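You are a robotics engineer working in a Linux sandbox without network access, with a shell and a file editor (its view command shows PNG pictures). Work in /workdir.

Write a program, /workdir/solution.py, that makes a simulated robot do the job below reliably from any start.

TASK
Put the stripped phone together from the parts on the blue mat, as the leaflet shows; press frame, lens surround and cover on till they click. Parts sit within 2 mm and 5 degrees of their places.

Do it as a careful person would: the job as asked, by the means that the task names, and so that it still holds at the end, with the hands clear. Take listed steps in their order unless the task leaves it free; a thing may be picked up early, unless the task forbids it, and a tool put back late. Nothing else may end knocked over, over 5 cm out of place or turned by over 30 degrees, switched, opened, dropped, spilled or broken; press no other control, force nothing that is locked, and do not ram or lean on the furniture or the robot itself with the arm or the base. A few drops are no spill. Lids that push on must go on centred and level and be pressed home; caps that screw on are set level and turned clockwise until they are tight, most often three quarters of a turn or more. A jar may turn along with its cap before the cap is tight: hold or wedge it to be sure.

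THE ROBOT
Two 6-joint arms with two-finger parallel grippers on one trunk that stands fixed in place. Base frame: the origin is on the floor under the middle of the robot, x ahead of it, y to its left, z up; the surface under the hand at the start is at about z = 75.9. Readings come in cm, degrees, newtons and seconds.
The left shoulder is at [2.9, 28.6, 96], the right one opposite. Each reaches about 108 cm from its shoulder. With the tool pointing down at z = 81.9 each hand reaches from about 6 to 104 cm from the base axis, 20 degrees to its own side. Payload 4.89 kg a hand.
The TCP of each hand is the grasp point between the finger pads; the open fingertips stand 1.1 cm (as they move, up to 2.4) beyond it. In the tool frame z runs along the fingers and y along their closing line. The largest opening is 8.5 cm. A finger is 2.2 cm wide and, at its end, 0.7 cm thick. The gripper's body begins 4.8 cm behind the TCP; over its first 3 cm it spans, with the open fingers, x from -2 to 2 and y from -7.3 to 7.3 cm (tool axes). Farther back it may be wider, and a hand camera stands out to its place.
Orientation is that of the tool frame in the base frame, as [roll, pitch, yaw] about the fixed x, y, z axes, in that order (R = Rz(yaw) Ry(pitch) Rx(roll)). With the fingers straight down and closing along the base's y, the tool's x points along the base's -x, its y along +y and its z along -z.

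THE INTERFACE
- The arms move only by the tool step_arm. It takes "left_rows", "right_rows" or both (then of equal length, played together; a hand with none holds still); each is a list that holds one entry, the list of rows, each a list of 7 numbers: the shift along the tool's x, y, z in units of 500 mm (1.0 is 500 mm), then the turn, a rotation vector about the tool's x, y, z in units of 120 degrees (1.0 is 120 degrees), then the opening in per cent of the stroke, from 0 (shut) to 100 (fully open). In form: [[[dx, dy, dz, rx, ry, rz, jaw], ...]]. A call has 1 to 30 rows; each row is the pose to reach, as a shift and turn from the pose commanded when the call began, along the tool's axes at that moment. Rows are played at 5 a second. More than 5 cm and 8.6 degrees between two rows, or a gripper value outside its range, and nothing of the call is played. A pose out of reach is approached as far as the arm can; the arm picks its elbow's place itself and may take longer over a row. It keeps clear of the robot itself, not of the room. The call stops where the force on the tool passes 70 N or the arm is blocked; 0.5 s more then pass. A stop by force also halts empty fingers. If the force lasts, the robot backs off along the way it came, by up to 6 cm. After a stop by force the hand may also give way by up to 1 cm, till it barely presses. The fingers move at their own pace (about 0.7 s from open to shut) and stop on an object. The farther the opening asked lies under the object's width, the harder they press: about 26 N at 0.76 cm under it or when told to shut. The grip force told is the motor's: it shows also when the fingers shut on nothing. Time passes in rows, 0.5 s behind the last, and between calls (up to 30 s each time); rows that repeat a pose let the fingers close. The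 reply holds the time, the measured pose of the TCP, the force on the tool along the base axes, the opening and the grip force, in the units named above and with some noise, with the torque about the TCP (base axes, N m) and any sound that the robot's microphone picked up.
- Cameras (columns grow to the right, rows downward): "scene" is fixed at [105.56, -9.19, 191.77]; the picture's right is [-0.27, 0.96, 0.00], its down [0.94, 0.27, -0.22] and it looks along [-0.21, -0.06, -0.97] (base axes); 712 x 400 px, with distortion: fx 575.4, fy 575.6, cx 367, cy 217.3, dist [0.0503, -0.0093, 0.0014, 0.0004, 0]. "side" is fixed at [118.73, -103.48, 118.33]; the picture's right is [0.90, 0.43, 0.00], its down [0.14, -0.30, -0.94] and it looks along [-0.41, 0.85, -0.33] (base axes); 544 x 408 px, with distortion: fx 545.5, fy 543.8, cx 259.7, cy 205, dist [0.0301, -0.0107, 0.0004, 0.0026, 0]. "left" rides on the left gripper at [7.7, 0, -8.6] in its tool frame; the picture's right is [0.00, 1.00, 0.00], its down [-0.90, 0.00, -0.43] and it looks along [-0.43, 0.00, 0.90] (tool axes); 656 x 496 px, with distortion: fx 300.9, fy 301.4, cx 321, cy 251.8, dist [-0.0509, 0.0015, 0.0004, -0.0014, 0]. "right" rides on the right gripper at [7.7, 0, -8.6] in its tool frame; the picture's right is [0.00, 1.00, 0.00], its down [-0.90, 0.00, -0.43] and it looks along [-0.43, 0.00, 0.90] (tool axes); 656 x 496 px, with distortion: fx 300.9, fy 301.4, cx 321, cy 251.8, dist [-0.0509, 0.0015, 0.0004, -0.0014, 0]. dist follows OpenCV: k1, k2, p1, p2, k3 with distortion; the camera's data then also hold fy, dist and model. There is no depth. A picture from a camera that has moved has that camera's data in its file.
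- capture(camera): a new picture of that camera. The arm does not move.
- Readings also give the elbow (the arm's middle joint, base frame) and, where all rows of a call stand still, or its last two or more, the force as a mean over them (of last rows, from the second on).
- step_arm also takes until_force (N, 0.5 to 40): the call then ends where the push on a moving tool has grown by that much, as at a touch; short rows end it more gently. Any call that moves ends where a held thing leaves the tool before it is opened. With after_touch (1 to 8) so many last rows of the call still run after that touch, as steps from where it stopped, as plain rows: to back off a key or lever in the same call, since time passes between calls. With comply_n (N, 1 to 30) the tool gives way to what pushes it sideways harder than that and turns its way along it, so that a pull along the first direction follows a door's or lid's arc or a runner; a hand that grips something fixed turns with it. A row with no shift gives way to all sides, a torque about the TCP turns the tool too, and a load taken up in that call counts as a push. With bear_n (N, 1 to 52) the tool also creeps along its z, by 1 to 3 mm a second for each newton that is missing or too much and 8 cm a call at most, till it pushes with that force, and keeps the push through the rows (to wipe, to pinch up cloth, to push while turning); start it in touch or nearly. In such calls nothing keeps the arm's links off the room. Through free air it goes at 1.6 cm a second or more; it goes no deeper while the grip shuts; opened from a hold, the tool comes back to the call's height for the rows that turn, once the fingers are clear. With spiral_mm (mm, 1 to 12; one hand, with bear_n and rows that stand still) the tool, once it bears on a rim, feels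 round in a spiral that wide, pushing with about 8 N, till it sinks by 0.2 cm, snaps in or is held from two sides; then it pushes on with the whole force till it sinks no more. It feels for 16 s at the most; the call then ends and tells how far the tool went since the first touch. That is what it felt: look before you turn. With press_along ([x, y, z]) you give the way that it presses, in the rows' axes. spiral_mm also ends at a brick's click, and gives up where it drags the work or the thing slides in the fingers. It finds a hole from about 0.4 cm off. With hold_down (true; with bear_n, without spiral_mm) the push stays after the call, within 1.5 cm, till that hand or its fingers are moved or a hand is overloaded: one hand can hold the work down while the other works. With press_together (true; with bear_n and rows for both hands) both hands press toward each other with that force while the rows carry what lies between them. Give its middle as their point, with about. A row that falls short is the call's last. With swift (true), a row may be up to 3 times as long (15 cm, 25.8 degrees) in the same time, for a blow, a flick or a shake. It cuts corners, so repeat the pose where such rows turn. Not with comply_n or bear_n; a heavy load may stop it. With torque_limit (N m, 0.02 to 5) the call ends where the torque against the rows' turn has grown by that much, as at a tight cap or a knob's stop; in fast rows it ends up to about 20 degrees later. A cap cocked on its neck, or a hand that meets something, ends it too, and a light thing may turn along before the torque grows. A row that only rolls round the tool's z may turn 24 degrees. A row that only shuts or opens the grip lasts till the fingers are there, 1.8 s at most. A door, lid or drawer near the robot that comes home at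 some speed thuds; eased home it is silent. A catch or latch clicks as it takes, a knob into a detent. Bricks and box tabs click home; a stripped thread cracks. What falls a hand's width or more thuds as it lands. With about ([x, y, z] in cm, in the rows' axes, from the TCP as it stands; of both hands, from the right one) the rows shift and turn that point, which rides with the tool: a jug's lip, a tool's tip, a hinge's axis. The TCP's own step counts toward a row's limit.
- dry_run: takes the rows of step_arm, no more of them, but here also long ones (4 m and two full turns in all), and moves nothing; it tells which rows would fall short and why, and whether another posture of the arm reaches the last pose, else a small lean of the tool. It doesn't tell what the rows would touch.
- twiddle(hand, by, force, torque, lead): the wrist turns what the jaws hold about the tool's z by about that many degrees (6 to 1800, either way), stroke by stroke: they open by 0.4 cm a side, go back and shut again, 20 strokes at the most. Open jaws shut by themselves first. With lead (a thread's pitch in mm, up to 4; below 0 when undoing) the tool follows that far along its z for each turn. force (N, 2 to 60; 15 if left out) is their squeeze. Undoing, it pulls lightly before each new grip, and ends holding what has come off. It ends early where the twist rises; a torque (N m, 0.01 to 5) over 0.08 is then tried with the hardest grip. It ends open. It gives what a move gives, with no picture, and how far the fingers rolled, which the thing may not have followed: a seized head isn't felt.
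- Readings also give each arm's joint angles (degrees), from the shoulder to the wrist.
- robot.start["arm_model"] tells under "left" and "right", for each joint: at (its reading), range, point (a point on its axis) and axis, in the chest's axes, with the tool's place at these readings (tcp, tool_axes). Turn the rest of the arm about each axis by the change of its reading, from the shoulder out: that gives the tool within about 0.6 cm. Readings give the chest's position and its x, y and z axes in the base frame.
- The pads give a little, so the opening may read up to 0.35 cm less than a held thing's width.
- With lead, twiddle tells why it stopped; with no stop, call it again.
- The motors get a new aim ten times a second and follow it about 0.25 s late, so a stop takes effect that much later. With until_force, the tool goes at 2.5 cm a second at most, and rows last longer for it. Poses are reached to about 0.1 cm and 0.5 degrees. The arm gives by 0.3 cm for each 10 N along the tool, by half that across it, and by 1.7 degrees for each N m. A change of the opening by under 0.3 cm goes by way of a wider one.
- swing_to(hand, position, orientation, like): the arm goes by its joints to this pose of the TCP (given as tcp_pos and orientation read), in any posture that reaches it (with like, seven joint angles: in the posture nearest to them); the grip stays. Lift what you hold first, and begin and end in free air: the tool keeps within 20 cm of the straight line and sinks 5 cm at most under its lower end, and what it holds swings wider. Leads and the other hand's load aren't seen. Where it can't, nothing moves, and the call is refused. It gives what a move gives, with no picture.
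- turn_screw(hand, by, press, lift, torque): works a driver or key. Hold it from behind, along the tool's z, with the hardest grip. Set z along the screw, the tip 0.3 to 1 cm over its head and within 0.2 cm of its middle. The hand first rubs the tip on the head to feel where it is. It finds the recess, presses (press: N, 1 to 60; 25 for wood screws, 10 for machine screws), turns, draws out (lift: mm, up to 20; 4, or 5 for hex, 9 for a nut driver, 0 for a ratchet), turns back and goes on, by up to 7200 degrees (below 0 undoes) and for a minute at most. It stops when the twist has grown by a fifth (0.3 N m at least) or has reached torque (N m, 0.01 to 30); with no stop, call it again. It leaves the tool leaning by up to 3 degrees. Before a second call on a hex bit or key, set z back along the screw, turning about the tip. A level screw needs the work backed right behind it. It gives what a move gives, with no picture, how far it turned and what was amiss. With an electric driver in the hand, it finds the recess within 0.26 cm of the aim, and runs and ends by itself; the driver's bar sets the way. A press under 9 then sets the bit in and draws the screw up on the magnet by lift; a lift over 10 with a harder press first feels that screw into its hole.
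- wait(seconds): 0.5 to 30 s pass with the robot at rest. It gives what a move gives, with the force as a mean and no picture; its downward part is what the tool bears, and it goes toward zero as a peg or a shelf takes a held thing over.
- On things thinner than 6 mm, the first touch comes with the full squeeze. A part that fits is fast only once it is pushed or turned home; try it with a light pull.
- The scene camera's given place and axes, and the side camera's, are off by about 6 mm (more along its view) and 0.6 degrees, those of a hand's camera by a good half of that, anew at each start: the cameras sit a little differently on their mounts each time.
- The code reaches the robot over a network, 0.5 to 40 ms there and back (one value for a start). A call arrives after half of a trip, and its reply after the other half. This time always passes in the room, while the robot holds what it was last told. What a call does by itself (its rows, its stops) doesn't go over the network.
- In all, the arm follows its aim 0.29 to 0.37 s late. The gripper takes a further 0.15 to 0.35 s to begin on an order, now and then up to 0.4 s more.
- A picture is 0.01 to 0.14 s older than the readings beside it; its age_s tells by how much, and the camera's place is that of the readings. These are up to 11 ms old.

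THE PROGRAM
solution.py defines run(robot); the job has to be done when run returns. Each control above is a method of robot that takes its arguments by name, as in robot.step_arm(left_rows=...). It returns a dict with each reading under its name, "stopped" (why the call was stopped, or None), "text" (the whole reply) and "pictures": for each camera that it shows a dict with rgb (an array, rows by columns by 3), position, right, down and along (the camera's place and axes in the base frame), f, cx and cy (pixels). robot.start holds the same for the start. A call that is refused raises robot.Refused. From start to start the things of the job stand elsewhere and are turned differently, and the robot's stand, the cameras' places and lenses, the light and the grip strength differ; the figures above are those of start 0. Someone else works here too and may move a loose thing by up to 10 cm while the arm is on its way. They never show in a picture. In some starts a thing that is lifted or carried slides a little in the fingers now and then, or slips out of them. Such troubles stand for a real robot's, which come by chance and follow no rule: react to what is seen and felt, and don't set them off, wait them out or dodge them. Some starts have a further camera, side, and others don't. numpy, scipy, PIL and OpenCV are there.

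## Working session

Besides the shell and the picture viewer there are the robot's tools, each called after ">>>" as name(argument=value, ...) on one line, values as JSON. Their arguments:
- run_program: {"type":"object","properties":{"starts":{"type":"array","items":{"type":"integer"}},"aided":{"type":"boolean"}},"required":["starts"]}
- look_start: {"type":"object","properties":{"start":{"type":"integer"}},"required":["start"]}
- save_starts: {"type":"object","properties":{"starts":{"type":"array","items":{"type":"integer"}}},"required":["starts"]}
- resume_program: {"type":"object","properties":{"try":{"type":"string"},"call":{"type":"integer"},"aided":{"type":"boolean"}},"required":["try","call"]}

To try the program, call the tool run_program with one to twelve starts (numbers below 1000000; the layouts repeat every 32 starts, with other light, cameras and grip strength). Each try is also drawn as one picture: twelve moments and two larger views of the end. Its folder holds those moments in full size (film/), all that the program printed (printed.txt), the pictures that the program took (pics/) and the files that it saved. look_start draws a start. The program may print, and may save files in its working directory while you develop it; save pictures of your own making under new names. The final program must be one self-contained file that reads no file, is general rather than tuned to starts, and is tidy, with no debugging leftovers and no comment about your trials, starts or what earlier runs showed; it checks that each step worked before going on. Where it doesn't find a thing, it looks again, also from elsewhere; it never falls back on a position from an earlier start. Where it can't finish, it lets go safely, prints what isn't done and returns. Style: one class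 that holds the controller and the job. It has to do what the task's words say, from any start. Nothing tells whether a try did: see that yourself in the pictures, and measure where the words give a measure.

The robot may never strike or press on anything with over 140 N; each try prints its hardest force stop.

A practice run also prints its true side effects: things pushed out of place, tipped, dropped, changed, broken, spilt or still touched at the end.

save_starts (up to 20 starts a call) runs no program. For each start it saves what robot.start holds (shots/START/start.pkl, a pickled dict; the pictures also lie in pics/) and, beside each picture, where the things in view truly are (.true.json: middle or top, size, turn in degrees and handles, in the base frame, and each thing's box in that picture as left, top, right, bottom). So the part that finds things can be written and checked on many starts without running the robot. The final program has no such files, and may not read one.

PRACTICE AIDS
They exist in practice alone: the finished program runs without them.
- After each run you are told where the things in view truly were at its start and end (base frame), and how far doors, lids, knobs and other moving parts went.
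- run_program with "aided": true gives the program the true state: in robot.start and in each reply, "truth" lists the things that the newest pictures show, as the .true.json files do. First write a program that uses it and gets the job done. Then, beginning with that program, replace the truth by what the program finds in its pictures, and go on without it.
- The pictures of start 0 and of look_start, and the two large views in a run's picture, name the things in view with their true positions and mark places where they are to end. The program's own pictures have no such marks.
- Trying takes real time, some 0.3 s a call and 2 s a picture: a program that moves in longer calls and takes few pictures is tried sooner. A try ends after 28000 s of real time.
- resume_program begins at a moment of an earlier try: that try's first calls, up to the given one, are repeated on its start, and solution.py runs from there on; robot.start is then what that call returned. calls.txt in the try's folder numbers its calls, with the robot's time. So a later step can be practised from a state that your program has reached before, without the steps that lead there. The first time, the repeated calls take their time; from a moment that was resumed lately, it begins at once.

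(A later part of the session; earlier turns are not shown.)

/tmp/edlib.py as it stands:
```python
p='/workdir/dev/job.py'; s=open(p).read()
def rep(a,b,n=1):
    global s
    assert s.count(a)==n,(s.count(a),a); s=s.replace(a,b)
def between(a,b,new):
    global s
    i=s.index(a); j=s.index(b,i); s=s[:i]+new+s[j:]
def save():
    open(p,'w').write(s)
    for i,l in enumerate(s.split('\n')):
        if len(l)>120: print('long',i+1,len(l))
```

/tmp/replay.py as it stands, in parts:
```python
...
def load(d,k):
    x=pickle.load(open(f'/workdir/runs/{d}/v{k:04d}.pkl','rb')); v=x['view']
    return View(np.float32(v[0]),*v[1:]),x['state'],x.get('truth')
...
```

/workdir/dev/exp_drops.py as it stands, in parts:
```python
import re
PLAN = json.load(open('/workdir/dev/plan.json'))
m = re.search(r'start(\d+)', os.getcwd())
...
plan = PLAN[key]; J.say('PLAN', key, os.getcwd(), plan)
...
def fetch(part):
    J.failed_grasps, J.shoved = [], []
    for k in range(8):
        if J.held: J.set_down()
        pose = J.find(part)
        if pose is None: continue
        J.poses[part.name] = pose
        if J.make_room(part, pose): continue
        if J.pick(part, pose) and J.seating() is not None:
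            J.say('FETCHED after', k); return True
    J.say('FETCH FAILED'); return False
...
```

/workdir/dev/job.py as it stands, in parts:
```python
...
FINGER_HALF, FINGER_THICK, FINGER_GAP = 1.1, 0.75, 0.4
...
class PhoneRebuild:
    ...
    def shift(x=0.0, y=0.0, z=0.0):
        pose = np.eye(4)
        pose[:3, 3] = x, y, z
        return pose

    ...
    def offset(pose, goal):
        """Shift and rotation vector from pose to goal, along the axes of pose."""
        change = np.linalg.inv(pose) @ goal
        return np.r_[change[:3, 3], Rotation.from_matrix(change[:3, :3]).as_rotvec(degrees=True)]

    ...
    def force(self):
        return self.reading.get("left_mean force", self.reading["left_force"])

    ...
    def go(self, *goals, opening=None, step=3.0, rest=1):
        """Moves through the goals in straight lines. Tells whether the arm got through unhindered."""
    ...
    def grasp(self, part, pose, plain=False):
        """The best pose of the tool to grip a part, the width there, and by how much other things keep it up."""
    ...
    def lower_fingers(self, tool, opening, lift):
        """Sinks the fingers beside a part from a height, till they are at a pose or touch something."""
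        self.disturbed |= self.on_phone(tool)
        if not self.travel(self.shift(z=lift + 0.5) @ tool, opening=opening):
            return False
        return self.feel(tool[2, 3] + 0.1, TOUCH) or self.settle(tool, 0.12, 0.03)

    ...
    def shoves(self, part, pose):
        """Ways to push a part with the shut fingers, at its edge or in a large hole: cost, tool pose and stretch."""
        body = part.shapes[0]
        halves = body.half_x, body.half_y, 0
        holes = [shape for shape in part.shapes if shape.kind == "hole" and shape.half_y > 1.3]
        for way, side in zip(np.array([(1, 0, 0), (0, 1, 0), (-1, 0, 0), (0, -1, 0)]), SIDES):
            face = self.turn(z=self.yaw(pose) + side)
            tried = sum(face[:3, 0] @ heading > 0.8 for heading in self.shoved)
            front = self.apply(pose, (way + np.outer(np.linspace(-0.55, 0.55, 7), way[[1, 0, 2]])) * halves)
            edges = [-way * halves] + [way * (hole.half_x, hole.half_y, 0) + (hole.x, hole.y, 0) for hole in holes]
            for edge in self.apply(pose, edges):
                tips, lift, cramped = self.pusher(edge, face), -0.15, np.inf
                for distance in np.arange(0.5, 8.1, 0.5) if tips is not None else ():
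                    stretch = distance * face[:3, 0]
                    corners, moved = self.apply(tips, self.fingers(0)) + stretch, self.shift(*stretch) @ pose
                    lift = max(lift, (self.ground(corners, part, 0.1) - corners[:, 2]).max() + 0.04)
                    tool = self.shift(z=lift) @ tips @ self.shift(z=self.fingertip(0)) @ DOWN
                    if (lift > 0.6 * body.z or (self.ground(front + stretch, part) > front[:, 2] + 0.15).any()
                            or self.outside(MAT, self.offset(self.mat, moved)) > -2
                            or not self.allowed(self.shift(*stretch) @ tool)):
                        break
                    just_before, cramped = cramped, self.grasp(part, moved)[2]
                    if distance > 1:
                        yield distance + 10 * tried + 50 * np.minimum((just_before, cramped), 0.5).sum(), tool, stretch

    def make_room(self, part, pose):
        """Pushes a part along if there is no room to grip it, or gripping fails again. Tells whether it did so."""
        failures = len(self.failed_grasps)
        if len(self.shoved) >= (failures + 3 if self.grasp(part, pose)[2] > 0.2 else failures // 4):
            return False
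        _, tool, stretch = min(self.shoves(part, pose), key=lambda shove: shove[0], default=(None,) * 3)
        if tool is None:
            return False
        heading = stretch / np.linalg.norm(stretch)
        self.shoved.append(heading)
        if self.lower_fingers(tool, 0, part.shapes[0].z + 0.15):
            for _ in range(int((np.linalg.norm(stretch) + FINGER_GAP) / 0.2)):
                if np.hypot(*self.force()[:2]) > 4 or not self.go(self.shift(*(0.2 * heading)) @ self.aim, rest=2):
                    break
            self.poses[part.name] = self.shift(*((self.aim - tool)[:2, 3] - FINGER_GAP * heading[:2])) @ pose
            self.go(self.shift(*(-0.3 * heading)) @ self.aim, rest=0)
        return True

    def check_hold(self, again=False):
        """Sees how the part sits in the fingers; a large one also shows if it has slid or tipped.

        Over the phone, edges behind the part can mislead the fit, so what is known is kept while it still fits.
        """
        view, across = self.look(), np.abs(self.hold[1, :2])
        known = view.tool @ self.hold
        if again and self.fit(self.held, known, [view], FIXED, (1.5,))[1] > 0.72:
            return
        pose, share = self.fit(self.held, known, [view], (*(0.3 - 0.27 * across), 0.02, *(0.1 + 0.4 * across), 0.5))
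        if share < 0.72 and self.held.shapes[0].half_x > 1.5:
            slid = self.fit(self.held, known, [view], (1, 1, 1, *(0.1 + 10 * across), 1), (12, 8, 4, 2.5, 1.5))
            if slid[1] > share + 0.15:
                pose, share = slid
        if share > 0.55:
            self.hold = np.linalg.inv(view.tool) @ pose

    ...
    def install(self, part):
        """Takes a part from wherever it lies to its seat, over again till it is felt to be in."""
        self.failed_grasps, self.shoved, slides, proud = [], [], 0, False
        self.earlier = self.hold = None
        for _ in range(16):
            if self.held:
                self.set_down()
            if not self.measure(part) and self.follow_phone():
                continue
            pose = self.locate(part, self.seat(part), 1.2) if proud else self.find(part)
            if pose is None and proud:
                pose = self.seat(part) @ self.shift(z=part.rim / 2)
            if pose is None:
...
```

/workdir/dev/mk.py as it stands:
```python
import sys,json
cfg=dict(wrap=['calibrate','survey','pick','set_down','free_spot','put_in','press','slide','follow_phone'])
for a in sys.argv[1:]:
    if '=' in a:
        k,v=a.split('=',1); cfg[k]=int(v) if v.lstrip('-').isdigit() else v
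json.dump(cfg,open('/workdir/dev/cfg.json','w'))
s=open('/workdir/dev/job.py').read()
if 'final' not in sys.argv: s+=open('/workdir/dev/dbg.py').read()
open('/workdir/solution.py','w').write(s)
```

```bash
cd /workdir/runs; awk '/INSTALL cover/,0' 028_start78/log.txt | grep -E "TRUTH|locate|grasp|grip |MAKE_ROOM|LOST" | sed -E 's/ +/ /g; s/array//; s/teal phone //; s/ F=\[[^]]*\]//' | cut -c1-100 | head -70; echo; awk '/INSTALL cover/,0' 028_start90/log.txt | grep -E "TRUTH|locate|grasp|MAKE_ROOM|LOST|PRESS" | sed -E 's/ +/ /g; s/array//; s/teal phone //' | cut -c1-100 | head -40
```

```text
[719] TRUTH large camera ([89.4, 16.0, 78.4], -90.0, 0, [78.1, 78.6])
[719] TRUTH small camera ([87.7, 16.0, 78.4], -90.0, 0, [78.1, 78.6])
[719] TRUTH socket board ([76.2, 13.6, 78.3], -90.0, 0, [78.1, 78.6])
[719] TRUTH phone loudspeaker ([76.2, 16.3, 78.3], -89.0, 0, [78.1, 78.6])
[719] TRUTH inner frame ([82.8, 14.0, 78.4], -90.0, 0, [78.1, 78.7])
[719] TRUTH lens surround ([88.6, 16.0, 78.8], -89.0, 0, [78.6, 79.1])
[719] TRUTH phone chassis ([82.8, 14.0, 78.2], -90.0, 0, [77.9, 78.4])
[725] locate cover -> [ 1.861 24.298 -0.82 0. 0. -0.045] [84.649 38.32 77.282]
[725] grasp (([ 0. , 0. , 1.335, 0. , -0. , 0. ]), 7.44, 0.0)
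[731] grip 6.79 -> 7.45 g=17.7 tips=-0.908
[733] TRUTH cover ([84.6, 38.4, 78.4], -90.0, 3, [78.2, 78.7])
[734] !!! LOST cover [ 0.432 6.391 -1.264 0. 0. -0.076]
[737] TRUTH cover ([83.3, 22.3, 77.7], -90.0, 5, [77.3, 78.0])
[743] locate cover -> [ 0.563 8.22 -0.458 -3.107 0.149 -0.102] [83.388 22.239 77.643]
[765] MAKE_ROOM cover -> True [0.614 9.874]
[768] TRUTH cover ([83.4, 23.1, 77.4], -85.0, 0, [77.3, 77.4])
[774] locate cover -> [ 0.615 9.049 -0.82 0. 0. 5.134] [83.438 23.068 77.282]
[798] MAKE_ROOM cover -> True [3.423 9.239]
[801] TRUTH cover ([84.6, 23.2, 77.4], -85.0, 0, [77.3, 77.4])
[807] locate cover -> [ 1.804 9.215 -0.82 -0. 0. 5.232] [84.626 23.237 77.282]
[807] grasp (([ 5.684, 0. , 1.335, -0. , 0. , -0. ]), 7.44, 0.18)
[821] grip 7.09 -> 7.16 g=1.7 tips=-0.875
[822] grip 7.76 -> 7.75 g=0.0 tips=-0.847
[832] locate cover -> [ 1.787 9.226 -0.82 -0. 0. 5.383] [84.61 23.248 77.282]
[832] grasp (([ 5.684, 0. , 1.335, -0. , 0. , 0. ]), 7.44, 0.16)
[841] grip 7.09 -> 7.17 g=2.3 tips=-0.852
[842] grip 7.77 -> 7.84 g=0.1 tips=-0.814
[852] locate cover -> [ 1.8 9.208 -0.82 -0. 0. 5.282] [84.622 23.23 77.282]
[852] grasp (([ 5.684, -0. , 1.335, 0. , -0. , 0. ]), 7.44, 0.18)
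[860] grip 7.09 -> 7.16 g=2.1 tips=-0.879
[861] grip 7.76 -> 7.85 g=0.1 tips=-0.634
[865] TRUTH cover ([84.5, 23.2, 77.4], -84.0, 0, [77.3, 77.4])
[877] locate cover -> [ 1.765 9.183 -0.82 0. 0. 5.589] [84.588 23.205 77.282]
[877] grasp (([ 5.684, 0. , 1.335, 0. , -0. , -0. ]), 7.44, 0.18)
[887] grip 7.09 -> 7.17 g=1.9 tips=-0.879
[888] grip 7.77 -> 7.78 g=0.1 tips=-0.843
[898] locate cover -> [ 1.764 9.204 -0.82 0. -0. 5.605] [84.587 23.226 77.282]
[898] grasp (([ 5.684, 0. , 1.335, -0. , 0. , 0. ]), 7.44, 0.16)
[910] grip 7.09 -> 7.16 g=2.6 tips=-0.852
[911] grip 7.76 -> 7.79 g=0.1 tips=-0.629
[915] TRUTH cover ([84.5, 23.2, 77.4], -85.0, 0, [77.3, 77.4])
[921] locate cover -> [ 1.742 9.175 -0.82 -0. 0. 5.416] [84.565 23.197 77.282]
[971] MAKE_ROOM cover -> True [-6.202 8.379]
[974] TRUTH cover ([82.5, 23.0, 77.4], -85.0, 0, [77.3, 77.4])
[980] locate cover -> [-3.625 8.632 -0.409 -4.229 -1.26 4.977] [79.199 22.642 77.693]
[980] grasp (([ 1.895, -0. , 1.335, 0. , -0. , 0. ]), 7.44, 0.0)
[987] grip 6.79 -> 6.84 g=0.3 tips=-0.484
[988] grip 7.44 -> 7.49 g=0.1 tips=-0.260
[1004] locate cover -> [-0.227 8.993 -0.82 -0. -0. 5.415] [82.597 23.01 77.282]
[1022] MAKE_ROOM cover -> True [-0.318 10.35 ]
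[1025] TRUTH cover ([82.5, 23.7, 77.4], -79.0, 0, [77.3, 77.4])
[1031] locate cover -> [-0.224 9.675 -0.82 0. -0. 10.541] [82.598 23.693 77.282]
[1031] grasp (([ 1.895, -0. , 1.335, -0. , -0. , -0. ]), 7.44, 0.0)
[1038] grip 6.79 -> 7.45 g=18.2 tips=-0.939
[1040] TRUTH cover ([82.5, 23.7, 78.4], -79.0, 1, [78.2, 78.6])
[1042] TRUTH cover ([82.6, 14.0, 79.9], -90.0, 1, [79.8, 80.1])
[1053] grip 8.05 -> 8.05 g=0.1 tips=0.767

[396] TRUTH logic board ([83.5, 19.0, 78.3], -90.0, 0, [78.1, 78.5])
[396] TRUTH small camera ([82.6, 21.0, 78.4], -90.0, 0, [78.1, 78.6])
[396] TRUTH socket board ([71.2, 18.7, 78.3], -90.0, 0, [78.1, 78.6])
[396] TRUTH phone loudspeaker ([71.2, 21.3, 78.3], -90.0, 0, [78.1, 78.6])
[396] TRUTH vibration motor ([71.7, 16.3, 78.3], -91.0, 0, [78.1, 78.5])
[396] TRUTH phone battery ([76.9, 19.0, 78.3], -90.0, 0, [78.1, 78.6])
[396] TRUTH lens surround ([83.5, 21.0, 78.8], -90.0, 0, [78.6, 79.1])
[402] locate cover -> [ 1.748 24.303 -0.82 0. 0. -0.013] [79.586 43.318 77.322]
[402] grasp (([0. , 0. , 1.335, 0. , 0. , 0. ]), 7.44, 0.0)
[410] TRUTH cover ([79.5, 43.3, 78.3], -90.0, 1, [78.2, 78.4])
[411] !!! LOST cover [-0.144 0.338 0.591 0. 0. 0.141]
[414] TRUTH cover ([77.8, 19.0, 79.0], -96.0, 2, [78.7, 79.3])
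[422] locate cover -> [-0.01 0.028 0.841 0.761 -1.51 -5.663] [77.755 19.048 78.983]
[432] PRESS cover -> (np.float64(0.22012540446672801), np.False_)
[438] PRESS cover -> (np.float64(0.2101254044667371), np.False_)
[441] TRUTH socket board ([71.2, 18.6, 78.3], -90.0, 0, [78.1, 78.6])
[449] locate cover -> [-0.03 -0.002 0.844 0.542 -1.604 -5.686] [77.735 19.018 78.986]
[458] PRESS cover -> (np.float64(0.21287294535567014), np.False_)
[465] PRESS cover -> (np.float64(0.22287294535567526), np.False_)
[468] TRUTH logic board ([83.6, 19.0, 78.3], -90.0, 0, [78.1, 78.5])
[468] TRUTH small camera ([82.7, 21.0, 78.4], -90.0, 0, [78.1, 78.6])
[468] TRUTH socket board ([71.2, 18.7, 78.3], -90.0, 0, [78.1, 78.6])
[468] TRUTH phone loudspeaker ([71.3, 21.4, 78.3], -90.0, 0, [78.1, 78.6])
[468] TRUTH vibration motor ([71.8, 16.3, 78.3], -91.0, 0, [78.1, 78.5])
[468] TRUTH cover ([77.8, 19.0, 79.0], -95.0, 2, [78.7, 79.3])
[476] locate cover -> [ 0.016 -0.005 0.844 0.695 -1.46 -5.369] [77.781 19.015 78.986]
[476] grasp (([ 0. , 0. , 1.335, 0. , -0. , -0. ]), 7.44, 0.0)
[484] TRUTH cover ([77.7, 19.0, 79.9], -95.0, 2, [79.6, 80.2])
[486] TRUTH cover ([77.7, 19.0, 79.8], -90.0, 0, [79.7, 80.0])
[497] PRESS cover -> (np.float64(-0.051886718053950176), True)
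```

```bash
cd /workdir; cp dev/job.py dev/job_v6.py; python3 - <<'E'
exec(open('/tmp/edlib.py').read())
rep('''            tried = sum(face[:3, 0] @ heading > 0.8 for heading in self.shoved)
''','''            tried = sum(cost for heading, cost in self.shoved if face[:3, 0] @ heading > 0.8)
''')
rep('yield distance + 10 * tried + 50','yield distance + tried + 50')
between('    def make_room(self, part, pose):','    def check_hold','''    def make_room(self, part, pose):
        """Pushes a part along if there is no room to grip it, or gripping fails again. Tells whether it did so."""
        cramped = self.grasp(part, pose)[2]
        if len(self.failed_grasps) < (3 if cramped < 0.08 else cramped < 0.2 or len(self.shoved) % 4 == 3):
            return False
        _, tool, stretch = min(self.shoves(part, pose), key=lambda shove: shove[0], default=(None,) * 3)
        if tool is None:
            return False
        length, pushed = np.linalg.norm(stretch), -FINGER_GAP
        heading = stretch / length
        if self.lower_fingers(tool, 0, part.shapes[0].z + 0.15):
            while (pushed < length - 0.1 and np.hypot(*self.force()[:2]) < 4
                   and self.go(self.shift(*(0.2 * heading)) @ self.aim, rest=2)):
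                pushed += 0.2
            self.poses[part.name] = self.shift(*(pushed / 2 * heading)) @ pose
            self.go(self.shift(*(-0.3 * heading)) @ self.aim, rest=0)
        self.shoved.append((heading, 10 if pushed > 0.6 * length else 30))
        self.failed_grasps = []
        return True

''')
rep('for _ in range(16):','for _ in range(30):')
save()
E
cd runs; awk '/INSTALL battery/,/INSTALL inner/' 028_start78/log.txt | grep -E "MAKE_ROOM" | head -3;  sed -n '/^41[0-9] /,/^424 /p' 028_start78/steps.txt | cut -d' ' -f1,3-5,9-11 | tail -12
```

```text
[424] MAKE_ROOM battery -> True [-1.11 -3.6 ]
[468] MAKE_ROOM battery -> True [-1.115 -3.357]
[495] MAKE_ROOM battery -> True [-1.09  -3.283]
413 p=[81.66, 5.25, 78.98] F=[0.18, 0.04, -0.31]
414 p=[81.66, 5.25, 78.94] F=[0.11, 0.04, 0.06]
415 p=[81.7, 5.43, 78.93] F=[-0.09, 0.12, 0.01]
416 p=[81.7, 5.61, 78.98] F=[-0.2, -0.75, 0.41]
417 p=[81.74, 5.77, 78.99] F=[0.09, -1.16, 0.68]
418 p=[81.75, 5.94, 79.0] F=[-0.11, -2.35, 2.15]
419 p=[81.69, 6.19, 78.99] F=[0.33, -1.97, 1.92]
420 p=[81.72, 6.39, 79.01] F=[0.14, -1.26, 1.01]
421 p=[81.72, 6.62, 79.06] F=[-0.21, -1.24, 0.6]
422 p=[81.77, 6.75, 79.06] F=[-0.32, -2.25, 2.63]
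423 p=[81.71, 6.98, 79.04] F=[0.08, -2.88, 3.76]
424 p=[81.71, 6.8, 78.94] F=[0.3, -0.1, -0.9]
```

```bash
cd /workdir; python3 - <<'E'
exec(open('/tmp/edlib.py').read())
rep('''            tried = sum(cost for heading, cost in self.shoved if face[:3, 0] @ heading > 0.8)
''','''            tried = sum(10 if np.hypot(*self.offset(place, pose)[:2]) > 0.6 else 35
                        for heading, place in self.shoved if face[:3, 0] @ heading > 0.8)
''')
rep('''        self.shoved.append((heading, 10 if pushed > 0.6 * length else 30))
''','''        self.shoved.append((heading, pose))
''')
save()
import json
P=json.load(open('dev/plan.json'))
P={ "38": {"first": [], "drops": [["battery", [[-1.1, -5.0, 0], [-1.3, -5.6, 0], [-1.2, -4.4, 0]]]]},
 "25": {"first": [], "drops": [["battery", [[-1.1, -4.9, 0], [-1.6, -7.2, 0], [-1.4, -6.4, 0]]]]},
 "2": {"first": [], "drops": [["battery", [[-1.5, -6.9, -2], [-1.2, -5.2, 1], [-1.0, -3.8, 0]]]]},
 "3": {"first": [], "drops": [["battery", [[-1.5, -6.9, -2], [-1.3, -5.2, 0], [-1.1, -4.7, 0]]]]},
 "4": {"first": [], "drops": [["inner frame", [[0, 9.2, 0], [0, 8.2, 0], [0, 6.5, 0]]]]},
 "14": {"first": [], "drops": [["inner frame", [[0, 8.7, 0], [0, 7.6, 0], [0, 5, 0]]]]},
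 "6": {"first": [], "drops": [["lens surround", [[2.5, -5.3, 0], [3.2, -4.4, 0], [2.0, -6.2, 0], [4, -2, 0]]]]},
 "8": {"first": ["inner frame"], "drops": [["cover", [[0.6, 8.2, 0], [0.6, 8.8, 0], [0.6, 7.2, 0]]]]},
 "10": {"first": ["inner frame"], "drops": [["cover", [[0.6, 8.2, 0], [0.5, 6.5, 0], [0.2, 2.5, 0]]]]},
 "11": {"first": ["inner frame"], "drops": [["lens surround", [[2.5, -5.3, 0], [3.2, -4.2, 0], [2.0, -6.0, 0], [4, -2, 0]]]]},
 "15": {"first": ["logic board"], "drops": [["small camera", [[5.6, -5.2, 0], [5.4, -4.4, 0], [5.2, -1.0, 0], [5.3,-3.6,0]]]]},
 "22": {"first": [], "drops": [["loudspeaker", [[-4.5, -5.3, 0], [-4.8, -4.3, 0], [-5.2, -2.6, 0], [-4.2,-6.0,0]]]]}}
old=json.load(open('dev/plan.json'))
for k in P: P[k]['at']=old[k]['at']
json.dump(P,open('dev/plan.json','w'))
E
sed -i 's/for k in range(8)/for k in range(20)/' dev/exp_drops.py; python3 dev/mk.py exp=/workdir/dev/exp_drops.py; rm -rf runs/019_* runs/025_*
```

```text
(no output)
```

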